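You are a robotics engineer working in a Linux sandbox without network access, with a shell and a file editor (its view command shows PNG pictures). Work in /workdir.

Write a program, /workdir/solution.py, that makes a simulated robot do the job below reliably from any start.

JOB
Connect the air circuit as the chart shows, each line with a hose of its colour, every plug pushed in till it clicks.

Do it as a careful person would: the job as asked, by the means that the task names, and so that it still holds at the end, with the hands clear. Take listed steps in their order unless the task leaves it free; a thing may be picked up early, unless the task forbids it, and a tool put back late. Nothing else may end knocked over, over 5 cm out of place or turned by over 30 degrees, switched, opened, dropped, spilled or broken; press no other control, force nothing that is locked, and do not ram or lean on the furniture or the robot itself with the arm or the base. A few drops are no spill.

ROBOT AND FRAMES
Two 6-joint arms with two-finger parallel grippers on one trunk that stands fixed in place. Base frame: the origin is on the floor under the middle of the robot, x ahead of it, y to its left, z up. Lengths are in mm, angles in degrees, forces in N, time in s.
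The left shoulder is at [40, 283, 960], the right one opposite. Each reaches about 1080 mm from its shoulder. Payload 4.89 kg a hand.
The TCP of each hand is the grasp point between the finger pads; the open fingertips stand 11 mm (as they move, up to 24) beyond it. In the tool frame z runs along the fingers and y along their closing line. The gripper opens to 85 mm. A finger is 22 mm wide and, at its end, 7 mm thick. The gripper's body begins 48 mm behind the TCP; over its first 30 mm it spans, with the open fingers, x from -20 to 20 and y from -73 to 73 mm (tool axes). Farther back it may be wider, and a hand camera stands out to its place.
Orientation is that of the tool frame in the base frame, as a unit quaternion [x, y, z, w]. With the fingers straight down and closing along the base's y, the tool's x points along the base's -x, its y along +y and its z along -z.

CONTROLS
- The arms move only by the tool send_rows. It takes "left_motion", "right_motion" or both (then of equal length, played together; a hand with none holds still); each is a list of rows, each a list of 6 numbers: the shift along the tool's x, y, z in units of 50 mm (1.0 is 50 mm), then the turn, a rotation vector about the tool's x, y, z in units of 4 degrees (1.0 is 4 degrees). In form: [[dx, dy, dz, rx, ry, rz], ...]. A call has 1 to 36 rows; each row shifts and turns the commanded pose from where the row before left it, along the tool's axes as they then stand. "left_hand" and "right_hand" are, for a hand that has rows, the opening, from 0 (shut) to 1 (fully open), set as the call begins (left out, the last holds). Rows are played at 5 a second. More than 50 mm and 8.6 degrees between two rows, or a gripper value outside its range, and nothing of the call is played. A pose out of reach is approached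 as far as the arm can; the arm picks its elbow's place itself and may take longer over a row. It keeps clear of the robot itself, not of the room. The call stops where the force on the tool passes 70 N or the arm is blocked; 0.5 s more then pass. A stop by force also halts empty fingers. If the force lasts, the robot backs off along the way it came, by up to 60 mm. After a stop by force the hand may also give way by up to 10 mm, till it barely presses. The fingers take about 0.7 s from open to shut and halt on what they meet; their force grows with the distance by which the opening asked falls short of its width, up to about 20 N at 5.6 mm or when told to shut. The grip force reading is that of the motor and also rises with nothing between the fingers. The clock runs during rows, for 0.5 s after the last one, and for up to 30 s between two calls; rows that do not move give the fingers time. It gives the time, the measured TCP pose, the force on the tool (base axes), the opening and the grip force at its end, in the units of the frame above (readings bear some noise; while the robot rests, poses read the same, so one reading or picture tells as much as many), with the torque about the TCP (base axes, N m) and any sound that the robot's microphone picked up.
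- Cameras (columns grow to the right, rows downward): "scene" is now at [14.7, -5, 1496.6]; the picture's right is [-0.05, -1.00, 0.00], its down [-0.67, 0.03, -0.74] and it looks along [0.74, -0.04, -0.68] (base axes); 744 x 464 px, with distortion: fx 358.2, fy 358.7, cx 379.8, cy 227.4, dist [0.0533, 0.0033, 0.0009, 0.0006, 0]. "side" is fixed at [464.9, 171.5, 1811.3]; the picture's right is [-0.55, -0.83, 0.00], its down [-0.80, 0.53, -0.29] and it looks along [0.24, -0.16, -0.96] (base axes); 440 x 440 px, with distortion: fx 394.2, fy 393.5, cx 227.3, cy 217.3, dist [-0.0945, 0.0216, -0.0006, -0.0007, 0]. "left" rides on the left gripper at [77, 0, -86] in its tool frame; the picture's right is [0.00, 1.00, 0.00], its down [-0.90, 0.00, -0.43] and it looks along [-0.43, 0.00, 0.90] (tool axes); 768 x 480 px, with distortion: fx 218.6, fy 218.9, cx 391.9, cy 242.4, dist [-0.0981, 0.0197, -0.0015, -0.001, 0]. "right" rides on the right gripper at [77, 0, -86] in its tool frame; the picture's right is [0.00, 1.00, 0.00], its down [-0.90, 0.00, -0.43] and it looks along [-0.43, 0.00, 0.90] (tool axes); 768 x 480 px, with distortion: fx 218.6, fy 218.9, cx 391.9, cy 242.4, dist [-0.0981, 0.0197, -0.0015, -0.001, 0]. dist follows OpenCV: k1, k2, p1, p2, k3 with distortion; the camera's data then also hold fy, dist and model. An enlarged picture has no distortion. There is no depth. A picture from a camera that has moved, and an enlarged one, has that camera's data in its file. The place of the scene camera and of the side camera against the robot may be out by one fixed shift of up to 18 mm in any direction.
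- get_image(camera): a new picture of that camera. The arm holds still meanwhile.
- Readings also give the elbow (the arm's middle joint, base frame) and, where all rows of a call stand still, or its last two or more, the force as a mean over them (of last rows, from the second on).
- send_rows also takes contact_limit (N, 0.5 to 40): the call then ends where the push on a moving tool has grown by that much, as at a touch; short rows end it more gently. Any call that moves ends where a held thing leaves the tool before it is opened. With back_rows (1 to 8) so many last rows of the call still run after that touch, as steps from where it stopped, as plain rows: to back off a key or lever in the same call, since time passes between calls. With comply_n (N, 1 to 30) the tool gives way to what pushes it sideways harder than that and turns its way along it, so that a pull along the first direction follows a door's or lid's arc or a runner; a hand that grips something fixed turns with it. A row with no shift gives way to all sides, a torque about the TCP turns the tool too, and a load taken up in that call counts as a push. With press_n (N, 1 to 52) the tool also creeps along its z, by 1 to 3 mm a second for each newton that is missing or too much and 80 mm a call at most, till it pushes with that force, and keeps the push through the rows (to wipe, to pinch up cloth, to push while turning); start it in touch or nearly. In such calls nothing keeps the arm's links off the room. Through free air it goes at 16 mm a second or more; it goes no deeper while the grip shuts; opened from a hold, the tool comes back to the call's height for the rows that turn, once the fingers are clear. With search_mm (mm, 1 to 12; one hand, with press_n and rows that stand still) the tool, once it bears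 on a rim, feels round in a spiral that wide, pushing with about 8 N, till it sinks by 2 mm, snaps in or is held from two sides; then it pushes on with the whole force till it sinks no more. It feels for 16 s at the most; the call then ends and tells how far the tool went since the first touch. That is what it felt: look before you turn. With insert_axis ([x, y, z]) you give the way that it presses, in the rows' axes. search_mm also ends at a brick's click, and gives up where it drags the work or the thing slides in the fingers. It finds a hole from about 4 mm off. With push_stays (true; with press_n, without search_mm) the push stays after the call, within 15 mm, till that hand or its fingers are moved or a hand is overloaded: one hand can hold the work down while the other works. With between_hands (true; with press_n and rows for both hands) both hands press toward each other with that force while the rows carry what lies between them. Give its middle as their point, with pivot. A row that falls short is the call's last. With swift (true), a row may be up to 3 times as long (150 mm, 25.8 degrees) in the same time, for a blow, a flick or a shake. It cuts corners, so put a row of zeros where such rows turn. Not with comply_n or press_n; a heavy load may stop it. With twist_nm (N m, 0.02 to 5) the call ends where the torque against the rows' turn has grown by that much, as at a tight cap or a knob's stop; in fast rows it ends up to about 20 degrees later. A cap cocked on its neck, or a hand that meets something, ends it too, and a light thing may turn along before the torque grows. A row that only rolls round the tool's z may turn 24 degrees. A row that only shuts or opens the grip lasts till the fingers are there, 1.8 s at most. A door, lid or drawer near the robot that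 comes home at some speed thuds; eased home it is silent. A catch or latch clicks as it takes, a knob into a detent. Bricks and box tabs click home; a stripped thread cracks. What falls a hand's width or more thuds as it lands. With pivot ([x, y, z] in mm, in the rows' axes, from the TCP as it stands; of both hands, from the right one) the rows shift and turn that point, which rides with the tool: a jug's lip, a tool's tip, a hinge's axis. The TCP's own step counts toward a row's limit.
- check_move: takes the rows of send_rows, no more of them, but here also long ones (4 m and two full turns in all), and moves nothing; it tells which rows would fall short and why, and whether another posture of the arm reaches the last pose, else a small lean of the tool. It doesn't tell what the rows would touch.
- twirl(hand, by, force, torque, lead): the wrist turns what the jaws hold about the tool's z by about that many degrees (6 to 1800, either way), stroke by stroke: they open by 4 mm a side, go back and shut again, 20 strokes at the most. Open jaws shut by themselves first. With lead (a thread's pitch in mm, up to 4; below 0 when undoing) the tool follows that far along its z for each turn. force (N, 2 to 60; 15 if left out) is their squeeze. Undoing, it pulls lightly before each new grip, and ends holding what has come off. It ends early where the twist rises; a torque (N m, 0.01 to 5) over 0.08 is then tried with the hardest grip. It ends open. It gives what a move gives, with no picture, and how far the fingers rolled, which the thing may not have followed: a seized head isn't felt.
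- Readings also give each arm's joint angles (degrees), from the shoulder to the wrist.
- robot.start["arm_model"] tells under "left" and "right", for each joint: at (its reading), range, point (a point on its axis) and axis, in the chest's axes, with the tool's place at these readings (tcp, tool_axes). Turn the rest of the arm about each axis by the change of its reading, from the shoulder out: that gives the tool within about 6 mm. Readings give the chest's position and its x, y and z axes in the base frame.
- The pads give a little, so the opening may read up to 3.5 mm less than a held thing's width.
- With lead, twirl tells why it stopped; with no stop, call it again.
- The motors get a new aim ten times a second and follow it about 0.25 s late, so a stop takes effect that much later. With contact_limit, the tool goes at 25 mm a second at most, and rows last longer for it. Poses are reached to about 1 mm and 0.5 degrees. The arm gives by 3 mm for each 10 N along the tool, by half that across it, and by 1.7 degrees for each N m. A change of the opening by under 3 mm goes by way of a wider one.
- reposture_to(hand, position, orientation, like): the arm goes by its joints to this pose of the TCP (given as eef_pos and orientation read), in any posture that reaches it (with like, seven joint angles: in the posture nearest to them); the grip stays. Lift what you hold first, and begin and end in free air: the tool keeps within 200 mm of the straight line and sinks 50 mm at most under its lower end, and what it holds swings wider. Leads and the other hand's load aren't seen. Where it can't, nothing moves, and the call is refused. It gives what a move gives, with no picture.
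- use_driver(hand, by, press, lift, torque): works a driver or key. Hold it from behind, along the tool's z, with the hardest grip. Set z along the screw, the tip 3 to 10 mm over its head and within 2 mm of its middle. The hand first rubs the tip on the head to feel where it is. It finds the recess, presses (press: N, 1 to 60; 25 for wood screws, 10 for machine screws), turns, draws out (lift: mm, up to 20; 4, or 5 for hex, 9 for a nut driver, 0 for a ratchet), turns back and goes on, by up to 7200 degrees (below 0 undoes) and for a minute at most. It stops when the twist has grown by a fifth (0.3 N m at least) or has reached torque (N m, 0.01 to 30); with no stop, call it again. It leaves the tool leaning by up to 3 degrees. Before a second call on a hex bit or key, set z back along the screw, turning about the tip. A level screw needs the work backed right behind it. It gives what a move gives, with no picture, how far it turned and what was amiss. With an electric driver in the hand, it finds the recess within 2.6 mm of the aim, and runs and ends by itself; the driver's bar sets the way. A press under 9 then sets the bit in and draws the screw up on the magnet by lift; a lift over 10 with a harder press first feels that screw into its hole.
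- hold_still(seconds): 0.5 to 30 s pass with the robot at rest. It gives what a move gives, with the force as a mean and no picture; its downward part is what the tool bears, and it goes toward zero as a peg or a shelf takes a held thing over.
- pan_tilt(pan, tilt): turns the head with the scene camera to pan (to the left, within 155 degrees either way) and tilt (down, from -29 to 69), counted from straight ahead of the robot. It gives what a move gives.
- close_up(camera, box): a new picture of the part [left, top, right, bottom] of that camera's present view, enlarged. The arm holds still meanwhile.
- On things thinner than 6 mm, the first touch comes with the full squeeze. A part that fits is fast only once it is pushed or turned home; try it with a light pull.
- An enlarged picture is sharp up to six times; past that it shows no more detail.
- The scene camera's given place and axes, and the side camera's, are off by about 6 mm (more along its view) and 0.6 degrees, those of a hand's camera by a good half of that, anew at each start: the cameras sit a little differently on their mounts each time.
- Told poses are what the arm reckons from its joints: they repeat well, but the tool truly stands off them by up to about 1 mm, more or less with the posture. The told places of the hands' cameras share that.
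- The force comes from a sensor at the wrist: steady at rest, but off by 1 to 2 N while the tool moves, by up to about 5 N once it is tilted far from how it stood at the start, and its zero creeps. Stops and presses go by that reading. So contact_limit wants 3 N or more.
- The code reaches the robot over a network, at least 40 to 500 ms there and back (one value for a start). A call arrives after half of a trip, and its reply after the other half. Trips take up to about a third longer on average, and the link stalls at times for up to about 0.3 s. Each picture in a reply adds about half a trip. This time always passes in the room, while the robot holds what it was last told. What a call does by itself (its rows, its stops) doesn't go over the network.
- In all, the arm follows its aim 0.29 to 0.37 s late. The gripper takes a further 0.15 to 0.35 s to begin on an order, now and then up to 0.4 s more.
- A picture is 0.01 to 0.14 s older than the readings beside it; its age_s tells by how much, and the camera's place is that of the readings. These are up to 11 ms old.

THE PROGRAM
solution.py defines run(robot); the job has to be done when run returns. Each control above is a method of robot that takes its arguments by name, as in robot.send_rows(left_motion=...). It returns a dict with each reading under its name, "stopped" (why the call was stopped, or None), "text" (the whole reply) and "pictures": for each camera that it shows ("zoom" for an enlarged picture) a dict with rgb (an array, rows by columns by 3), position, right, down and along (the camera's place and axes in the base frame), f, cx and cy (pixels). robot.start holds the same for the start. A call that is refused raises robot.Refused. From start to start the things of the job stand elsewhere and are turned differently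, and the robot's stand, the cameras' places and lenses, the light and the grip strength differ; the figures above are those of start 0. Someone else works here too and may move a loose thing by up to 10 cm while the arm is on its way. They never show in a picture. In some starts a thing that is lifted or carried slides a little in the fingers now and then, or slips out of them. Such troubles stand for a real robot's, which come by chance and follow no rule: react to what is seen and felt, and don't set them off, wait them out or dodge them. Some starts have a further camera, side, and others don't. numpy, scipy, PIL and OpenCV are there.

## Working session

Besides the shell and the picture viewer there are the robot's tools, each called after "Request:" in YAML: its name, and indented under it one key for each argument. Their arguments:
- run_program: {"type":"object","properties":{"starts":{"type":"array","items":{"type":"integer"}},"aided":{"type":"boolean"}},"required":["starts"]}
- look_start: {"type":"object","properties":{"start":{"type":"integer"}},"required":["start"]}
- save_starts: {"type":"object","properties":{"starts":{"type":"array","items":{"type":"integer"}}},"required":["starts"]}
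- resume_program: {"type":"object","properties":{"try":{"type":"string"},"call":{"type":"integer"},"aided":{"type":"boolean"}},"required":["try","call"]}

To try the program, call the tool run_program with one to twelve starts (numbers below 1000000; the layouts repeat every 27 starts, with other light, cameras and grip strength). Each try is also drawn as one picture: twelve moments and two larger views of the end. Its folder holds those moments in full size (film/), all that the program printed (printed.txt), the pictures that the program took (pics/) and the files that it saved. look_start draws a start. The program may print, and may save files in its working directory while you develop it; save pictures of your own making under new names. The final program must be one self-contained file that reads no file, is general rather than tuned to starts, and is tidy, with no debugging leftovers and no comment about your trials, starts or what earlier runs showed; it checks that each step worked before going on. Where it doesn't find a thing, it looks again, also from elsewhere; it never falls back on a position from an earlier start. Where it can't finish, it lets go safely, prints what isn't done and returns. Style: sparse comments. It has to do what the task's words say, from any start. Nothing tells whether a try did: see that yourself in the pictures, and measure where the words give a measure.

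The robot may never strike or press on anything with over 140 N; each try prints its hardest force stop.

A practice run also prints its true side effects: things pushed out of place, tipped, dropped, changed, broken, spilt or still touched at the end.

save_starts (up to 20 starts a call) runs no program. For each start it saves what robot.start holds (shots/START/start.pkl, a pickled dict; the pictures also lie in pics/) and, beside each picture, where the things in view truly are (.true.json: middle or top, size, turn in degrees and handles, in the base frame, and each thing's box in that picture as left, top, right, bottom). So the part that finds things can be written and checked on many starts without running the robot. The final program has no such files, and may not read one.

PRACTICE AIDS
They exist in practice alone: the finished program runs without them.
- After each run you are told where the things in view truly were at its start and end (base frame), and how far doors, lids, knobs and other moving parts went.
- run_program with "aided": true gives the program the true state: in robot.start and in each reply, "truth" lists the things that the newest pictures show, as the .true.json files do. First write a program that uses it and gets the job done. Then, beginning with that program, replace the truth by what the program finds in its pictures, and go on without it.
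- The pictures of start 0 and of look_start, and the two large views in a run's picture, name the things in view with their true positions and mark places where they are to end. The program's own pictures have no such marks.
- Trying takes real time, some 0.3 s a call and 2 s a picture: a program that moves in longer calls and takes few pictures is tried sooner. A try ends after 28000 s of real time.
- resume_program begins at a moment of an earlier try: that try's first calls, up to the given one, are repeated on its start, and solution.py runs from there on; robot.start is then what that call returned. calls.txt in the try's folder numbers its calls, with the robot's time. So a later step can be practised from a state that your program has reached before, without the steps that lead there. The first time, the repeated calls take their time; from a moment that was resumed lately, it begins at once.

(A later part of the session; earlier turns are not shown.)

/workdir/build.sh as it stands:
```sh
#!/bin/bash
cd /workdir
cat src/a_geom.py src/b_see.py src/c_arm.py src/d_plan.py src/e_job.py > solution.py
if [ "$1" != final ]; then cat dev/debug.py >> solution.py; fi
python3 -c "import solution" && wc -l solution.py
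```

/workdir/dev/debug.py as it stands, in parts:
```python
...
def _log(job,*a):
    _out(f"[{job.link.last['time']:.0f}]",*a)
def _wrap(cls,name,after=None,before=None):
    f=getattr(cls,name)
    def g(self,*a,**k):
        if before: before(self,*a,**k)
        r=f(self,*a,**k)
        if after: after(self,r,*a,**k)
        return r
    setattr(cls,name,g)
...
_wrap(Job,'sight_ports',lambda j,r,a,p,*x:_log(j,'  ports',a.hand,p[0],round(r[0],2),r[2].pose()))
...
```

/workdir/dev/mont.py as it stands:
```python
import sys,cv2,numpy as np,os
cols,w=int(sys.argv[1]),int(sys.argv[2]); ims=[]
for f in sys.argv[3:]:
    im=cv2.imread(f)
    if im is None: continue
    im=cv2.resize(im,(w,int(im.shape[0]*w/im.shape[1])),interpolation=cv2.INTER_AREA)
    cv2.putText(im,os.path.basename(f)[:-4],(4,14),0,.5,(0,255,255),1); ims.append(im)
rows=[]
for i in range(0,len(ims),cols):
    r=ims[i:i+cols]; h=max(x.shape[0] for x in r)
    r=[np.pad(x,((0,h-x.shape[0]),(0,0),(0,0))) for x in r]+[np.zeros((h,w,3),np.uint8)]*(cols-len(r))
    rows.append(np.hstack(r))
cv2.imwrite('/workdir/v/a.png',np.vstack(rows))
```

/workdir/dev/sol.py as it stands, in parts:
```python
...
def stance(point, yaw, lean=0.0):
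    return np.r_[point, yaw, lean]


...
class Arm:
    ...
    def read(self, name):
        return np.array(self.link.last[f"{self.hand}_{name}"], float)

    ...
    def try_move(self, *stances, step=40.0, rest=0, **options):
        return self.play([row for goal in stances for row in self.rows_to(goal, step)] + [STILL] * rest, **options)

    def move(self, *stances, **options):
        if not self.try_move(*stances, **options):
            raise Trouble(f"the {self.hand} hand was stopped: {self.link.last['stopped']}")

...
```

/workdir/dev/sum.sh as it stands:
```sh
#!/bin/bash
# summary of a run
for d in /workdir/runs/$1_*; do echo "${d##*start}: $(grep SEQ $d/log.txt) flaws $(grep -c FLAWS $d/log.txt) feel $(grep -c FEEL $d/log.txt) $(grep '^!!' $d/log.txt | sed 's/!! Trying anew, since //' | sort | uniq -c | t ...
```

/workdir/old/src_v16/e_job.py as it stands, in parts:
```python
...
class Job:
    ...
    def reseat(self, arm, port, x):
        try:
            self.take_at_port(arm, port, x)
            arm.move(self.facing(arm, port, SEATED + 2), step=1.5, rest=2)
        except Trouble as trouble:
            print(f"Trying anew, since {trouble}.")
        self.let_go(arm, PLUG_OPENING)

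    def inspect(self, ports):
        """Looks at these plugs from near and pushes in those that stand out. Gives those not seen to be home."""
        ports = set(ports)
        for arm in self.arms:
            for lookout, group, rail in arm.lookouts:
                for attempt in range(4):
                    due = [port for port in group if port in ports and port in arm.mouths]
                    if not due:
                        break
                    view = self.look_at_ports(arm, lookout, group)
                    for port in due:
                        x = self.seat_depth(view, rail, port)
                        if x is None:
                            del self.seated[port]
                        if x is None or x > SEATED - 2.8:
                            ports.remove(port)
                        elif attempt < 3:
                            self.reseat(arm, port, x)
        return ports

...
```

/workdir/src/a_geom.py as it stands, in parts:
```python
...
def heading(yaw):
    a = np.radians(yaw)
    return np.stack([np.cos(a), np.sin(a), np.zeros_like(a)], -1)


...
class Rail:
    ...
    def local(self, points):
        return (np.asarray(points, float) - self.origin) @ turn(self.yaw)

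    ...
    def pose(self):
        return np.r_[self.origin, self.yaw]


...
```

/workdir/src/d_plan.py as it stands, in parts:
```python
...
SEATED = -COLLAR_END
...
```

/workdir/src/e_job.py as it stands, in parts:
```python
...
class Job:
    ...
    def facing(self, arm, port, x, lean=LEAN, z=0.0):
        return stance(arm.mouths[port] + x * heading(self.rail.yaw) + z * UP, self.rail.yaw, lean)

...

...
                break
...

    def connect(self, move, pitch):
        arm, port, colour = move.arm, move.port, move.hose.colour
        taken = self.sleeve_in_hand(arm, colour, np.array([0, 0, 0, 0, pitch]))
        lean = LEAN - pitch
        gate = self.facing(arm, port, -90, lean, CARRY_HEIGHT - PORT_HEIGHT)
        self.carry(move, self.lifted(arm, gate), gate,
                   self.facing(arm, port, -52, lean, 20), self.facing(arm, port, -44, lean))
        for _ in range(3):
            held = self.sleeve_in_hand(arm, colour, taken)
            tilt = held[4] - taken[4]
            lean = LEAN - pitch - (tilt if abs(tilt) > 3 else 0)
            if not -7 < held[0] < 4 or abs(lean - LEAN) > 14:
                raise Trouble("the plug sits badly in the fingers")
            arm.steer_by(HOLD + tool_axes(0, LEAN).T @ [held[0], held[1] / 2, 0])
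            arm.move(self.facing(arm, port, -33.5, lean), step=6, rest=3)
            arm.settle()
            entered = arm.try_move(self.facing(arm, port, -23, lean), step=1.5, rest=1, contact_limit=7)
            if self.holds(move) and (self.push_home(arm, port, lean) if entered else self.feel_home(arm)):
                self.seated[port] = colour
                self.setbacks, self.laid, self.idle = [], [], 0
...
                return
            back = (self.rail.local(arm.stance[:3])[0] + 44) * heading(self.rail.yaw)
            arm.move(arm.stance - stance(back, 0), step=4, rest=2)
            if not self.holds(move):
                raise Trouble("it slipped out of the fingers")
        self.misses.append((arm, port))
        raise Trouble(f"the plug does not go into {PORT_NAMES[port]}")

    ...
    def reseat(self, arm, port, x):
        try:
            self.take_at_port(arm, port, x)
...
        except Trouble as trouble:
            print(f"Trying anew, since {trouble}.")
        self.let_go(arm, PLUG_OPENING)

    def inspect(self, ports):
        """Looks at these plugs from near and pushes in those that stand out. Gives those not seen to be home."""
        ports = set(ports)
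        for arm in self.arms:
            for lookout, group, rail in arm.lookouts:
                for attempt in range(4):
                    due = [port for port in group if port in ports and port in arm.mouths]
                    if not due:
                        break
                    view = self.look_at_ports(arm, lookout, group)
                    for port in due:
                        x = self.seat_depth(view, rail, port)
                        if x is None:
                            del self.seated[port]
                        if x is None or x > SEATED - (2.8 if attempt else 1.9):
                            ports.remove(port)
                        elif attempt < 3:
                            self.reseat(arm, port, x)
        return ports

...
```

```bash
cd /workdir && python3 - <<'E'
def rep(f,a,b):
    s=open(f).read(); assert s.count(a)==1,(f,a,s.count(a)); open(f,'w').write(s.replace(a,b))
E='src/e_job.py'
rep(E,'''    def connect(self, move, pitch):
''','''    def bottom_out(self, arm):
        """The click comes short of the stop: pushes on till the plug goes no deeper, then eases off."""
        way = heading(self.rail.yaw)
        for _ in range(7):
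            before = arm.pose()[0]
            arm.try_move(arm.stance + stance(1.5 * way, 0), rest=2)
            push, advance = -arm.read("force") @ way, (arm.pose()[0] - before) @ way
            if push > 22 or (push > 14 and advance < 0.5):
                break
        arm.try_move(arm.stance - stance(np.clip(push / 5, 0, 4) * way, 0), rest=1)

    def connect(self, move, pitch):
''')
rep(E,'''                self.setbacks, self.laid, self.idle = [], [], 0
                return
''','''                self.setbacks, self.laid, self.idle = [], [], 0
                self.bottom_out(arm)
                return
''')
rep(E,'''            arm.move(self.facing(arm, port, SEATED + 2), step=1.5, rest=2)
''','''            arm.move(self.facing(arm, port, SEATED + 1), step=1.5, rest=2)
            self.bottom_out(arm)
''')
rep(E,"x > SEATED - 2.8:","x > SEATED - (2.8 if attempt else 1.9):")
open('dev/debug.py','a').write('''_wrap(Job,'reseat',before=lambda j,a,p,x:_log(j,'  RESEAT',p,x))
def _bo(j,a):
    j._bo=[]; f=a.try_move
    def g(*s,**k):
        r=f(*s,**k); j._bo.append((round(float(j.rail.local(a.pose()[0]+a.pose()[1]@a.hold)[0]),1),float(a.read('force')[0]))); return r
    a.try_move=g
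def _bo2(j,r,a):
    del a.try_move; _log(j,'  bottom',j._bo)
_wrap(Job,'bottom_out',_bo2,_bo)
''')
E
./build.sh; grep -B6 -A8 '^!!' runs/017_start496809/log.txt | cut -c1-200; grep MOVE runs/017_start569715/log.txt | tail -8 | cut -c1-160; R=runs/017_start569715; python3 dev/mont.py 2 900 $R/s1[3-8].png runs/017_start496809/s1[1-3].png
```

```text
1860 solution.py
[521]   in hand [ 1.  -0.   0.   0.2  1.5] w 14.9 F [-0.8 -0.1 -0.3]
[533]   in hand [0.9 0.1 0.  0.3 1.5] w 14.9 F [-0.6 -0.4 -0.3]
[542]   entered F [-3.4 -0.5  0.1]
[545]   push True F [-11.7   0.9   0.3] X -15.5
[553] survey 12  [('b', [5, 3], 325, 0), ('b', [1.21, 1.13], 305, 0), ('y', [1, 4], 330, 1), ('r', [7, 9], 330, 0), ('r', [6, 8], 330, 0)]
[553] MOVE connect left blue plug [] [-214. -211.] 116.0 -> 0 cost 158
!! Trying anew, since the left hand does not reach its place.
[567] survey 13  [('b', [5, 3], 325, 0), ('b', [1.15, 1.08], 305, 0), ('y', [1, 4], 330, 1), ('r', [9, 7], 330, 0), ('r', [6, 8], 330, 0)]
[567] MOVE shift right blue plug [] [ -59. -507.] 113.0 -> (array([-235., -510.]), 87.0) cost -308
[583]   aim [-2.5 -3.6  0.8 -1.5  0. ] z 7.8 pitch 6.5
[612] survey 14  [('b', [5, 3], 330, 0), ('b', [1.25, 1.21], 305, 0), ('y', [1, 4], 330, 1), ('r', [7, 9], 330, 0), ('r', [6, 8], 330, 0)]
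[612] MOVE connect left blue plug [] [-220. -177.] 98.0 -> 0 cost 76
[626]   aim [-0.1  2.5  0.2  0.7  0. ] z 7.2 pitch 1.0
[632]   in hand [ 0.5 -0.   0.   0.1  1.8] w 14.9 F [-0.2 -0.4 -0.7]
[659]   in hand [0.4 0.1 0.  0.4 2.3] w 14.9 F [-0.4  0.4 -0.6]
[700] MOVE connect left yellow plug [1] [-233.   55.] -118.0 -> 4 cost 22
[751] MOVE shift left red plug [] [ 22. 452.] -129.0 -> (array([-175.,  510.]), -95.0) cost -678
[800] MOVE shift left red plug [] [-180.  183.] 59.0 -> (array([-235.,   30.]), 82.0) cost -709
[844] MOVE shift left red plug [] [-134.  346.] -89.0 -> (array([-195.,  330.]), -98.0) cost -580
[885] MOVE shift left red plug [] [-170.  348.] -78.0 -> (array([-235.,  330.]), -87.0) cost -423
[924] MOVE shift right red plug [] [-188.   55.] 49.0 -> (array([-235., -360.]), 88.0) cost -890
[985] MOVE connect right red plug [] [-179.  -35.] 59.0 -> 7 cost 17
[1038] MOVE connect right red plug [7] [-191. -312.] -104.0 -> 9 cost 19
```

View /workdir/v/a.png

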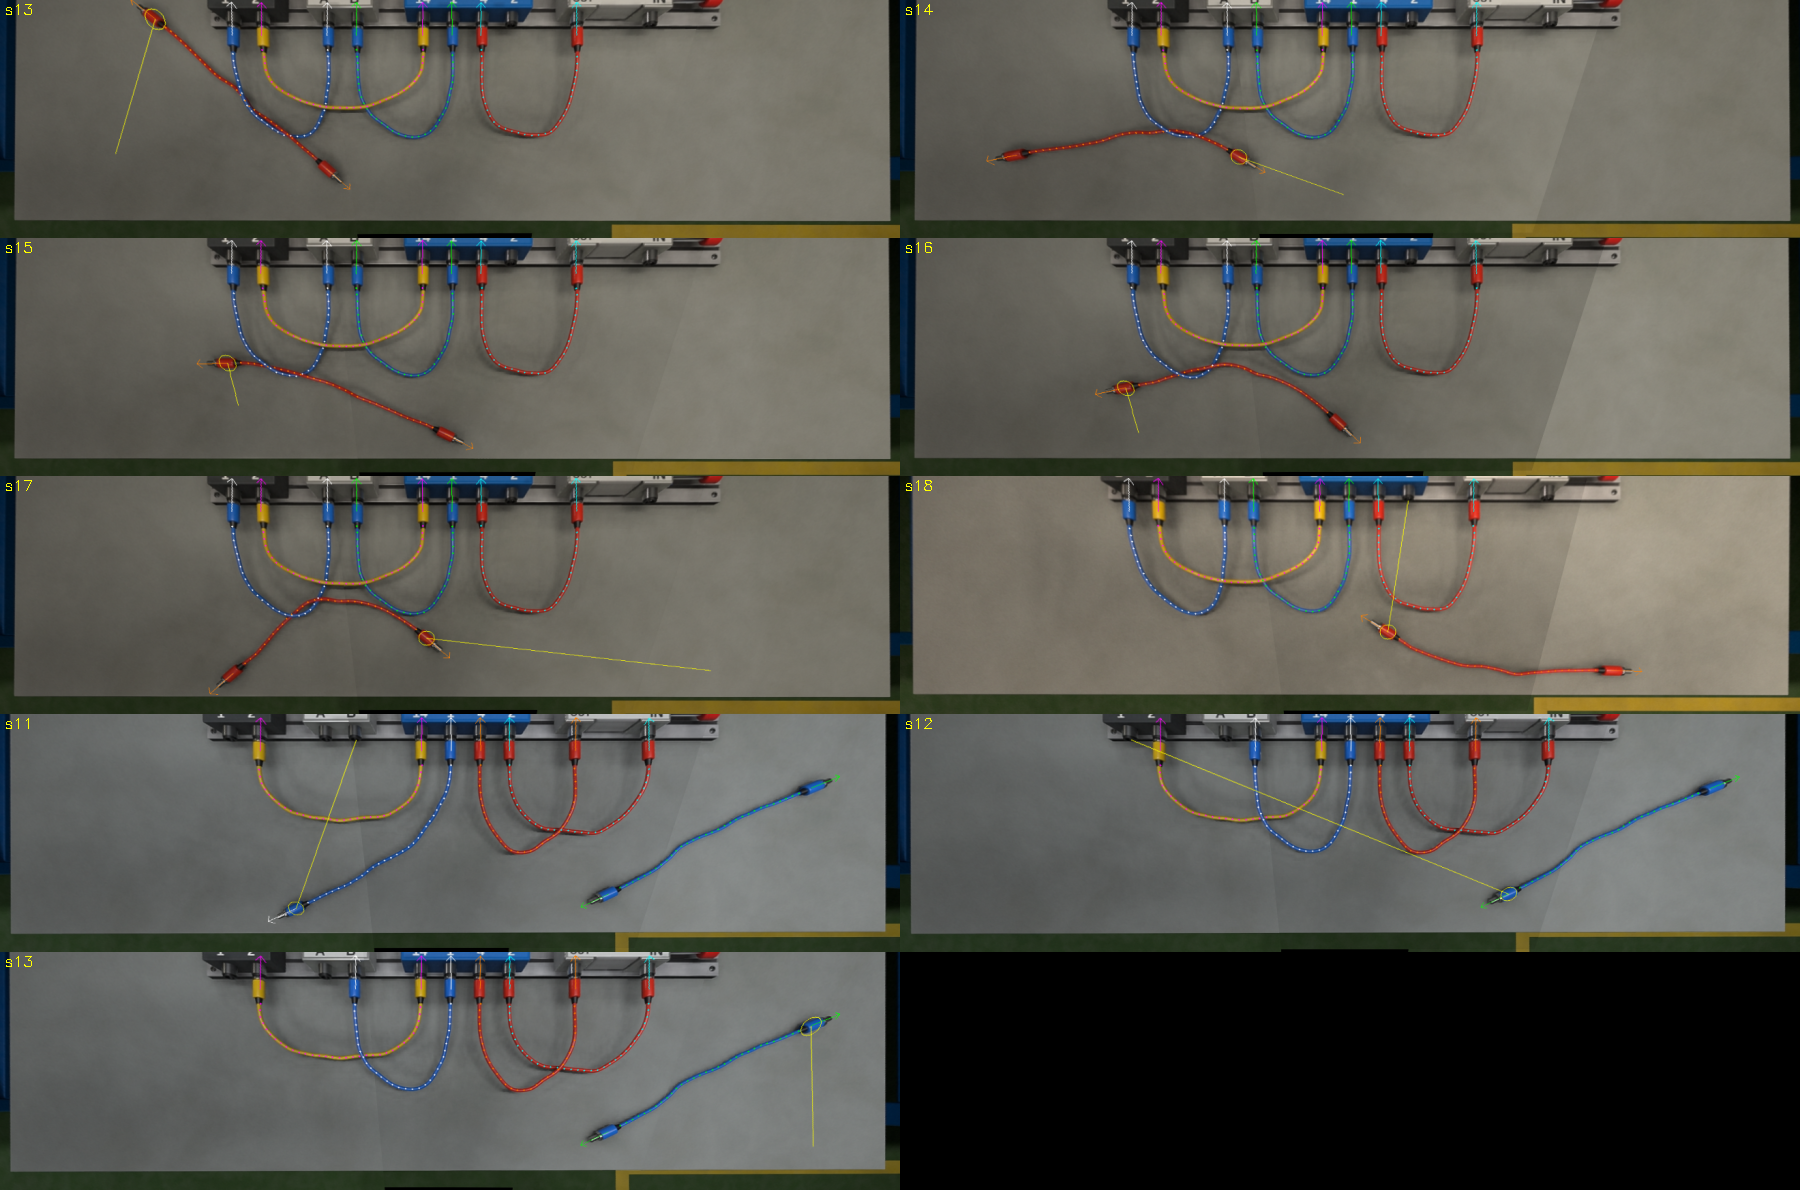

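Request:
run_program:
  starts: [594016,618317,642620,666925,691200,715512,739810,764114]

```text
start 594016: the program ran to its end; ended at 818 s after 362 calls; force stops 0; side effects: none; picture: runs/019_start594016/film.png
truly, at the start (base frame, mm): air hose middle [801.0, -281.0, 744.0]; hose plug middle [787.0, -108.0, 747.0], turned 4.0 degrees; hose plug middle [811.0, -454.0, 747.0], turned -176.0 degrees; air hose middle [645.0, 214.0, 744.0]; hose plug middle [653.0, 387.0, 747.0], turned -2.0 degrees; hose plug middle [640.0, 40.0, 747.0], turned 178.0 degrees; air hose middle [825.0, 168.0, 744.0]; hose plug middle [815.0, 341.0, 747.0], turned 3.0 degrees; hose plug middle [832.0, -6.0, 747.0], turned -177.0 degrees; air hose middle [667.0, 47.0, 744.0]; hose plug middle [711.0, 215.0, 747.0], turned -14.0 degrees; hose plug middle [625.0, -122.0, 747.0], turned 166.0 degrees; air hose middle [679.0, -238.0, 744.0]; hose plug middle [712.0, -67.0, 747.0], turned -11.0 degrees; hose plug middle [644.0, -408.0, 747.0], turned 169.0 degrees
truly, at the end (base frame, mm): air hose middle [752.0, 185.0, 774.0]; hose plug middle [843.0, 250.0, 778.0], turned 90.0 degrees; hose plug middle [842.0, 120.0, 778.0], turned 89.0 degrees; air hose middle [751.0, 14.0, 768.0]; hose plug middle [842.0, 80.0, 778.0], turned -90.0 degrees; hose plug middle [842.0, -50.0, 778.0], turned -90.0 degrees; air hose middle [769.0, 99.0, 769.0]; hose plug middle [842.0, 209.0, 778.0], turned -89.0 degrees; hose plug middle [842.0, -10.0, 778.0], turned -90.0 degrees; air hose middle [760.0, -225.0, 767.0]; hose plug middle [842.0, -130.0, 778.0], turned -90.0 degrees; hose plug middle [842.0, -320.0, 778.0], turned -90.0 degrees; air hose middle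 [752.0, -159.0, 768.0]; hose plug middle [842.0, -90.0, 778.0], turned -90.0 degrees; hose plug middle [842.0, -220.0, 778.0], turned -90.0 degrees

start 618317: the program ran to its end; ended at 654 s after 274 calls; force stops 0; side effects: none; picture: runs/019_start618317/film.png
truly, at the start (base frame, mm): air hose middle [692.0, -237.0, 744.0]; hose plug middle [713.0, -65.0, 747.0], turned -8.0 degrees; hose plug middle [667.0, -409.0, 747.0], turned 172.0 degrees; air hose middle [625.0, 206.0, 744.0]; hose plug middle [627.0, 379.0, 747.0], turned 0.0 degrees; hose plug middle [625.0, 32.0, 747.0], turned 180.0 degrees; air hose middle [821.0, 263.0, 744.0]; hose plug middle [857.0, 433.0, 747.0], turned -12.0 degrees; hose plug middle [782.0, 94.0, 747.0], turned 168.0 degrees; air hose middle [673.0, 130.0, 744.0]; hose plug middle [713.0, 299.0, 747.0], turned -13.0 degrees; hose plug middle [636.0, -39.0, 747.0], turned 167.0 degrees; air hose middle [794.0, -161.0, 744.0]; hose plug middle [796.0, 12.0, 747.0], turned -1.0 degrees; hose plug middle [791.0, -335.0, 747.0], turned 179.0 degrees
truly, at the end (base frame, mm): air hose middle [751.0, 64.0, 770.0]; hose plug middle [843.0, 130.0, 778.0], turned -90.0 degrees; hose plug middle [842.0, 0.0, 778.0], turned -90.0 degrees; air hose middle [752.0, 234.0, 768.0]; hose plug middle [843.0, 300.0, 778.0], turned -90.0 degrees; hose plug middle [843.0, 170.0, 778.0], turned -90.0 degrees; air hose middle [769.0, 149.0, 769.0]; hose plug middle [843.0, 260.0, 778.0], turned -90.0 degrees; hose plug middle [842.0, 40.0, 778.0], turned -90.0 degrees; air hose middle [752.0, -106.0, 768.0]; hose plug middle [842.0, -40.0, 778.0], turned -90.0 degrees; hose plug middle [842.0, -170.0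, 778.0], turned -90.0 degrees; air hose middle [761.0, -175.0, 768.0]; hose plug middle [842.0, -80.0, 778.0], turned -90.0 degrees; hose plug middle [842.0, -270.0, 778.0], turned -90.0 degrees

start 642620: the program ran to its end; ended at 841 s after 369 calls; force stops 0; side effects: none; picture: runs/019_start642620/film.png
truly, at the start (base frame, mm): air hose middle [828.0, -173.0, 744.0]; hose plug middle [830.0, 0.0, 747.0], turned -1.0 degrees; hose plug middle [823.0, -346.0, 747.0], turned 179.0 degrees; air hose middle [627.0, 224.0, 744.0]; hose plug middle [640.0, 398.0, 747.0], turned -4.0 degrees; hose plug middle [617.0, 51.0, 747.0], turned 176.0 degrees; air hose middle [851.0, 370.0, 744.0]; hose plug middle [872.0, 542.0, 747.0], turned -8.0 degrees; hose plug middle [827.0, 198.0, 747.0], turned 172.0 degrees; air hose middle [686.0, 338.0, 744.0]; hose plug middle [681.0, 512.0, 747.0], turned 2.0 degrees; hose plug middle [695.0, 165.0, 747.0], turned -178.0 degrees; air hose middle [773.0, -150.0, 744.0]; hose plug middle [794.0, 23.0, 747.0], turned -7.0 degrees; hose plug middle [750.0, -321.0, 747.0], turned 173.0 degrees
truly, at the end (base frame, mm): air hose middle [752.0, 165.0, 770.0]; hose plug middle [843.0, 230.0, 778.0], turned 88.0 degrees; hose plug middle [842.0, 100.0, 778.0], turned -40.0 degrees; air hose middle [752.0, 334.0, 769.0]; hose plug middle [843.0, 400.0, 778.0], turned -90.0 degrees; hose plug middle [843.0, 270.0, 778.0], turned -90.0 degrees; air hose middle [769.0, 249.0, 769.0]; hose plug middle [843.0, 359.0, 778.0], turned -89.0 degrees; hose plug middle [843.0, 140.0, 778.0], turned -90.0 degrees; air hose middle [752.0, -6.0, 769.0]; hose plug middle [843.0, 60.0, 778.0], turned -90.0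 degrees; hose plug middle [842.0, -70.0, 778.0], turned -90.0 degrees; air hose middle [761.0, -74.0, 768.0]; hose plug middle [843.0, 20.0, 778.0], turned -90.0 degrees; hose plug middle [842.0, -170.0, 778.0], turned -91.0 degrees

start 666925: the program ran to its end; ended at 808 s after 363 calls; force stops 0; side effects: none; picture: runs/019_start666925/film.png
truly, at the start (base frame, mm): air hose middle [867.0, -252.0, 744.0]; hose plug middle [884.0, -80.0, 747.0], turned -6.0 degrees; hose plug middle [847.0, -425.0, 747.0], turned 174.0 degrees; air hose middle [721.0, 253.0, 746.0]; hose plug middle [778.0, 417.0, 747.0], turned -18.0 degrees; hose plug middle [663.0, 90.0, 748.0], turned 160.0 degrees; air hose middle [833.0, 233.0, 744.0]; hose plug middle [848.0, 405.0, 747.0], turned -5.0 degrees; hose plug middle [815.0, 60.0, 747.0], turned 175.0 degrees; air hose middle [713.0, 116.0, 744.0]; hose plug middle [667.0, 283.0, 747.0], turned 15.0 degrees; hose plug middle [763.0, -50.0, 747.0], turned -164.0 degrees; air hose middle [782.0, -301.0, 744.0]; hose plug middle [822.0, -132.0, 747.0], turned -14.0 degrees; hose plug middle [739.0, -469.0, 747.0], turned 166.0 degrees
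truly, at the end (base frame, mm): air hose middle [802.0, 14.0, 766.0]; hose plug middle [892.0, 80.0, 777.0], turned -90.0 degrees; hose plug middle [892.0, -50.0, 778.0], turned -90.0 degrees; air hose middle [802.0, 183.0, 766.0]; hose plug middle [892.0, 250.0, 777.0], turned -90.0 degrees; hose plug middle [893.0, 120.0, 778.0], turned -90.0 degrees; air hose middle [819.0, 99.0, 767.0]; hose plug middle [893.0, 210.0, 778.0], turned -90.0 degrees; hose plug middle [892.0, -10.0, 778.0], turned -91.0 degrees; air hose middle [802.0, -156.0, 765.0]; hose plug middle [892.0, -90.0, 778.0], turned -90.0 degrees; hose plug middle [892.0, -220.0, 777.0], turned -90.0 degrees; air hose middle [810.0, -225.0, 769.0]; hose plug middle [892.0, -130.0, 778.0], turned -91.0 degrees; hose plug middle [892.0, -320.0, 778.0], turned -90.0 degrees

start 691200: the program ran to its end; ended at 824 s after 360 calls; force stops 0; side effects: none; picture: runs/019_start691200/film.png
truly, at the start (base frame, mm): air hose middle [772.0, -179.0, 744.0]; hose plug middle [825.0, -13.0, 747.0], turned -19.0 degrees; hose plug middle [719.0, -344.0, 747.0], turned 163.0 degrees; air hose middle [768.0, 283.0, 745.0]; hose plug middle [778.0, 455.0, 747.0], turned 1.0 degrees; hose plug middle [728.0, 115.0, 748.0], turned 158.0 degrees; air hose middle [794.0, 195.0, 745.0]; hose plug middle [872.0, 350.0, 747.0], turned -21.0 degrees; hose plug middle [694.0, 55.0, 747.0], turned 138.0 degrees; air hose middle [763.0, 43.0, 744.0]; hose plug middle [728.0, 213.0, 747.0], turned 10.0 degrees; hose plug middle [817.0, -121.0, 747.0], turned -157.0 degrees; air hose middle [730.0, -259.0, 744.0]; hose plug middle [713.0, -86.0, 747.0], turned 5.0 degrees; hose plug middle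 [745.0, -432.0, 747.0], turned -175.0 degrees
truly, at the end (base frame, mm): air hose middle [751.0, 15.0, 774.0]; hose plug middle [842.0, 80.0, 778.0], turned 91.0 degrees; hose plug middle [842.0, -50.0, 778.0], turned 91.0 degrees; air hose middle [752.0, 185.0, 772.0]; hose plug middle [843.0, 250.0, 778.0], turned 90.0 degrees; hose plug middle [843.0, 120.0, 778.0], turned 90.0 degrees; air hose middle [777.0, 91.0, 782.0]; hose plug middle [842.0, 209.0, 778.0], turned -129.0 degrees; hose plug middle [842.0, -10.0, 778.0], turned -91.0 degrees; air hose middle [760.0, -226.0, 769.0]; hose plug middle [842.0, -130.0, 778.0], turned -90.0 degrees; hose plug middle [842.0, -320.0, 778.0], turned -90.0 degrees; air hose middle [753.0, -155.0, 765.0]; hose plug middle [842.0, -90.0, 778.0], turned -90.0 degrees; hose plug middle [842.0, -220.0, 778.0], turned -90.0 degrees

start 715512: the program ran to its end; ended at 716 s after 322 calls; force stops 0; side effects: none; picture: runs/019_start715512/film.png
truly, at the start (base frame, mm): air hose middle [768.0, -275.0, 744.0]; hose plug middle [706.0, -113.0, 747.0], turned 18.0 degrees; hose plug middle [830.0, -437.0, 747.0], turned -160.0 degrees; air hose middle [616.0, 132.0, 744.0]; hose plug middle [629.0, 305.0, 747.0], turned -4.0 degrees; hose plug middle [606.0, -41.0, 747.0], turned 176.0 degrees; air hose middle [801.0, 108.0, 744.0]; hose plug middle [776.0, 280.0, 747.0], turned 8.0 degrees; hose plug middle [823.0, -64.0, 747.0], turned -172.0 degrees; air hose middle [731.0, 273.0, 744.0]; hose plug middle [690.0, 442.0, 747.0], turned 14.0 degrees; hose plug middle [776.0, 106.0, 747.0], turned -166.0 degrees; air hose middle [777.0, -286.0, 746.0]; hose plug middle [782.0,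 -113.0, 747.0], turned 3.0 degrees; hose plug middle [751.0, -457.0, 747.0], turned 167.0 degrees
truly, at the end (base frame, mm): air hose middle [752.0, 234.0, 770.0]; hose plug middle [843.0, 300.0, 778.0], turned -90.0 degrees; hose plug middle [842.0, 170.0, 778.0], turned -91.0 degrees; air hose middle [751.0, 64.0, 769.0]; hose plug middle [842.0, 130.0, 778.0], turned -89.0 degrees; hose plug middle [842.0, 0.0, 778.0], turned -91.0 degrees; air hose middle [769.0, 151.0, 768.0]; hose plug middle [843.0, 259.0, 778.0], turned -90.0 degrees; hose plug middle [842.0, 40.0, 778.0], turned -90.0 degrees; air hose middle [752.0, -106.0, 768.0]; hose plug middle [842.0, -40.0, 778.0], turned -90.0 degrees; hose plug middle [842.0, -170.0, 778.0], turned -90.0 degrees; air hose middle [761.0, -175.0, 768.0]; hose plug middle [842.0, -80.0, 778.0], turned -89.0 degrees; hose plug middle [842.0, -270.0, 778.0], turned -90.0 degrees

start 739810: the program ran to its end; ended at 839 s after 350 calls; force stops 0; side effects: none; picture: runs/019_start739810/film.png
truly, at the start (base frame, mm): air hose middle [794.0, -278.0, 746.0]; hose plug middle [828.0, -108.0, 747.0], turned 167.0 degrees; hose plug middle [786.0, -451.0, 747.0], turned -1.0 degrees; air hose middle [754.0, 346.0, 744.0]; hose plug middle [726.0, 517.0, 747.0], turned 10.0 degrees; hose plug middle [785.0, 175.0, 747.0], turned -170.0 degrees; air hose middle [822.0, 207.0, 744.0]; hose plug middle [806.0, 380.0, 747.0], turned 5.0 degrees; hose plug middle [834.0, 34.0, 747.0], turned -175.0 degrees; air hose middle [653.0, 229.0, 744.0]; hose plug middle [629.0, 401.0, 747.0], turned 9.0 degrees; hose plug middle [681.0, 57.0, 747.0], turned -171.0 degrees; air hose middle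 [769.0, -162.0, 746.0]; hose plug middle [752.0, 9.0, 747.0], turned -3.0 degrees; hose plug middle [819.0, -327.0, 748.0], turned -157.0 degrees
truly, at the end (base frame, mm): air hose middle [753.0, 114.0, 767.0]; hose plug middle [843.0, 180.0, 778.0], turned -90.0 degrees; hose plug middle [842.0, 50.0, 778.0], turned -90.0 degrees; air hose middle [752.0, 283.0, 768.0]; hose plug middle [843.0, 350.0, 778.0], turned -90.0 degrees; hose plug middle [843.0, 220.0, 778.0], turned -90.0 degrees; air hose middle [769.0, 201.0, 769.0]; hose plug middle [843.0, 310.0, 778.0], turned -90.0 degrees; hose plug middle [842.0, 90.0, 778.0], turned -90.0 degrees; air hose middle [752.0, -55.0, 768.0]; hose plug middle [842.0, 10.0, 778.0], turned -90.0 degrees; hose plug middle [842.0, -120.0, 778.0], turned -90.0 degrees; air hose middle [760.0, -125.0, 772.0]; hose plug middle [842.0, -30.0, 778.0], turned -90.0 degrees; hose plug middle [842.0, -220.0, 778.0], turned -92.0 degrees

start 764114: the program ran to its end; ended at 935 s after 383 calls; force stops 0; side effects: none; picture: runs/019_start764114/film.png
truly, at the start (base frame, mm): air hose middle [700.0, -220.0, 744.0]; hose plug middle [680.0, -48.0, 747.0], turned 1.0 degrees; hose plug middle [717.0, -392.0, 747.0], turned 179.0 degrees; air hose middle [695.0, 310.0, 744.0]; hose plug middle [675.0, 482.0, 747.0], turned 8.0 degrees; hose plug middle [707.0, 137.0, 747.0], turned 180.0 degrees; air hose middle [789.0, 101.0, 745.0]; hose plug middle [802.0, 274.0, 747.0], turned -9.0 degrees; hose plug middle [802.0, -71.0, 747.0], turned -172.0 degrees; air hose middle [746.0, 214.0, 744.0]; hose plug middle [783.0, 383.0, 747.0], turned -11.0 degrees; hose plug middle [711.0, 44.0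, 747.0], turned 168.0 degrees; air hose middle [735.0, -239.0, 746.0]; hose plug middle [757.0, -72.0, 747.0], turned 6.0 degrees; hose plug middle [650.0, -385.0, 747.0], turned 141.0 degrees
truly, at the end (base frame, mm): air hose middle [752.0, 64.0, 765.0]; hose plug middle [843.0, 130.0, 778.0], turned -90.0 degrees; hose plug middle [842.0, 0.0, 778.0], turned -90.0 degrees; air hose middle [753.0, 233.0, 763.0]; hose plug middle [843.0, 300.0, 778.0], turned -90.0 degrees; hose plug middle [843.0, 170.0, 778.0], turned -90.0 degrees; air hose middle [769.0, 151.0, 772.0]; hose plug middle [843.0, 260.0, 778.0], turned -89.0 degrees; hose plug middle [842.0, 40.0, 778.0], turned -91.0 degrees; air hose middle [760.0, -174.0, 769.0]; hose plug middle [842.0, -80.0, 778.0], turned -90.0 degrees; hose plug middle [842.0, -270.0, 778.0], turned -90.0 degrees; air hose middle [753.0, -110.0, 765.0]; hose plug middle [842.0, -41.0, 778.0], turned -89.0 degrees; hose plug middle [842.0, -170.0, 778.0], turned -90.0 degrees
```

```bash
cd /workdir && dev/sum.sh 019 | cut -c1-220; cat runs/019_*/printed.txt; grep -h RESEAT runs/019_*/log.txt; grep -h -E "bottom" runs/019_start{594016,666925,691200}/log.txt | cut -c1-150; grep -h " seat " runs/019_*/log.txt | awk '{print $4}' | sort -n | uniq -c | tr -s ' \n' ' '; grep -E "MOVE|!!|FLAWS" runs/019_start691200/log.txt | cut -c1-150
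```

```text
594016: [818] SEQ sCCsCCsCCCCsshCC flaws 0 feel 0  
618317: [654] SEQ CCCCCCCCCC flaws 0 feel 2  
642620: [841] SEQ hsCCCCsshhCCCCCC flaws 0 feel 2  
666925: [808] SEQ CCCCssCCssCCsCC flaws 0 feel 0  
691200: [824] SEQ sCCCChCCCCsCgfC flaws 0 feel 1  
715512: [716] SEQ sCCCCsCCCCsCC flaws 0 feel 1  
739810: [839] SEQ ssCCCChCCsCCsCC flaws 0 feel 0  
764114: [934] SEQ sCCsCCCCsCggCsCC flaws 0 feel 0  
[774]   RESEAT 7 -17.0
[895]   RESEAT 5 -17.0
[126]   bottom [(-15.2, -13.0), (-15.2, -18.1), (-15.1, -6.7)]
[173]   bottom [(-14.9, -18.0), (-14.9, -4.2)]
[265]   bottom [(-15.1, -12.1), (-14.9, -17.6), (-14.9, -6.5)]
[315]   bottom [(-16.0, -16.2), (-16.1, -6.3)]
[418]   bottom [(-16.2, -16.1), (-16.1, -6.7)]
[467]   bottom [(-15.1, -16.6), (-15.0, -3.1)]
[514]   bottom [(-15.3, -13.2), (-15.3, -16.2), (-15.3, -6.4)]
[560]   bottom [(-15.1, -16.6), (-15.1, -4.3)]
[743]   bottom [(-15.4, -15.8), (-15.4, -6.3)]
[794]   bottom [(-14.7, -15.8), (-14.6, -7.0)]
[83]   bottom [(-16.5, -18.8), (-14.8, -18.7), (-13.3, -18.3), (-13.2, -23.3), (-13.3, -10.8)]
[128]   bottom [(-14.9, -12.7), (-14.8, -16.0), (-14.8, -6.3)]
[175]   bottom [(-15.7, -15.8), (-15.7, -7.5)]
[228]   bottom [(-16.1, -16.6), (-16.2, -6.5)]
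[366]   bottom [(-15.9, -14.7), (-15.7, -8.7)]
[417]   bottom [(-14.8, -13.5), (-14.4, -15.7), (-14.4, -7.6)]
[542]   bottom [(-15.1, -14.5), (-15.1, -4.6)]
[590]   bottom [(-16.8, -17.0), (-16.7, -8.1)]
[688]   bottom [(-16.9, -17.1), (-16.9, -8.1)]
[742]   bottom [(-16.1, -18.6), (-16.1, -7.8)]
[796]   bottom [(-18.0, -16.8), (-17.0, -17.6), (-16.3, -17.3), (-14.0, -17.5), (-13.2, -17.3), (-11.1, -16.9), (-11.2, -20.1), (-11.1, -10.4)]
[134]   bottom [(-16.1, -15.9), (-16.0, -7.7)]
[192]   bottom [(-14.6, -13.6), (-14.5, -17.2), (-14.5, -7.1)]
[240]   bottom [(-15.4, -14.9), (-15.3, -6.7)]
[291]   bottom [(-16.7, -19.5), (-16.6, -10.6)]
[391]   bottom [(-14.0, -12.7), (-14.1, -16.1), (-14.1, -6.4)]
[442]   bottom [(-15.9, -17.3), (-15.8, -7.5)]
[516]   bottom [(-15.6, -16.1), (-15.6, -6.8)]
[570]   bottom [(-15.1, -13.5), (-14.8, -15.7), (-14.8, -7.4)]
[672]   bottom [(-15.5, -16.5), (-15.5, -6.9)]
[799]   bottom [(-16.9, -2.8), (-16.3, -8.3), (-15.5, -11.1), (-15.4, -16.8), (-15.4, -3.1)]
 2 -17.0 6 -16.75 4 -16.5 18 -16.25 22 -16.0 21 -15.75 4 -15.5 5 -15.25 [45] MOVE shift left red plug [] [-126.  279.] 101.0 -> (array([-235.,  600.]), 107.0) cost -492
[93] MOVE connect left blue plug [] [-80.  91.] 81.0 -> 3 cost 155
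[143] MOVE connect right blue plug [3] [-164. -110.] -93.0 -> 5 cost 54
[200] MOVE connect right red plug [] [-140.  -21.] 94.0 -> 6 cost 12
[248] MOVE connect right red plug [6] [-140. -283.] -83.0 -> 8 cost 18
[299] MOVE shift left red hose [] [-176.  353.] 111.0 -> (array([-235.,  360.]), 89.0) cost -535
[344] MOVE connect left blue plug [] [-249.  238.] -115.0 -> 2 cost 24
[399] MOVE connect left blue plug [2] [-139.  456.] 86.0 -> 0 cost 18
[451] MOVE connect right red plug [] [-222.  280.] -80.0 -> 9 cost 110
[525] MOVE connect right red plug [9] [-226.  -21.] 115.0 -> 7 cost 21
[578] MOVE shift left yellow plug [] [ 17. 416.] 14.0 -> (array([-195.,  570.]), 89.0) cost -382
[626] MOVE connect left yellow plug [] [-206.  234.] -91.0 -> 4 cost 43
[680] MOVE shift left yellow hose [4] [-143.  152.] -69.0 -> (array([-95.,  90.]), -46.0) cost -679
[717] MOVE shift left yellow plug [4] [-187.  269.] 123.0 -> (array([-215.,  270.]), 114.0) cost -429
[752] MOVE connect left yellow plug [4] [-208.  263.] 130.0 -> 1 cost 20
```

```bash
cd /workdir && R=runs/019_start691200; ls $R/*.png $R/film | tr '\n' ' '; python3 dev/mont.py 2 900 $R/s1[0-5].png $(ls $R/h15*.jpg | tail -4)
```

```text
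runs/019_start691200/film.png runs/019_start691200/s01.png runs/019_start691200/s02.png runs/019_start691200/s03.png runs/019_start691200/s04.png runs/019_start691200/s05.png runs/019_start691200/s06.png runs/019_start691200/s07.png runs/019_start691200/s08.png runs/019_start691200/s09.png runs/019_start691200/s10.png runs/019_start691200/s11.png runs/019_start691200/s12.png runs/019_start691200/s13.png runs/019_start691200/s14.png runs/019_start691200/s15.png  runs/019_start691200/film: 00_0s.png 01_18s.png 02_60s.png 03_99s.png 04_127s.png 05_185s.png 06_239s.png 07_351s.png 08_440s.png 09_554s.png 10_770s.png 11_824s.png 
```

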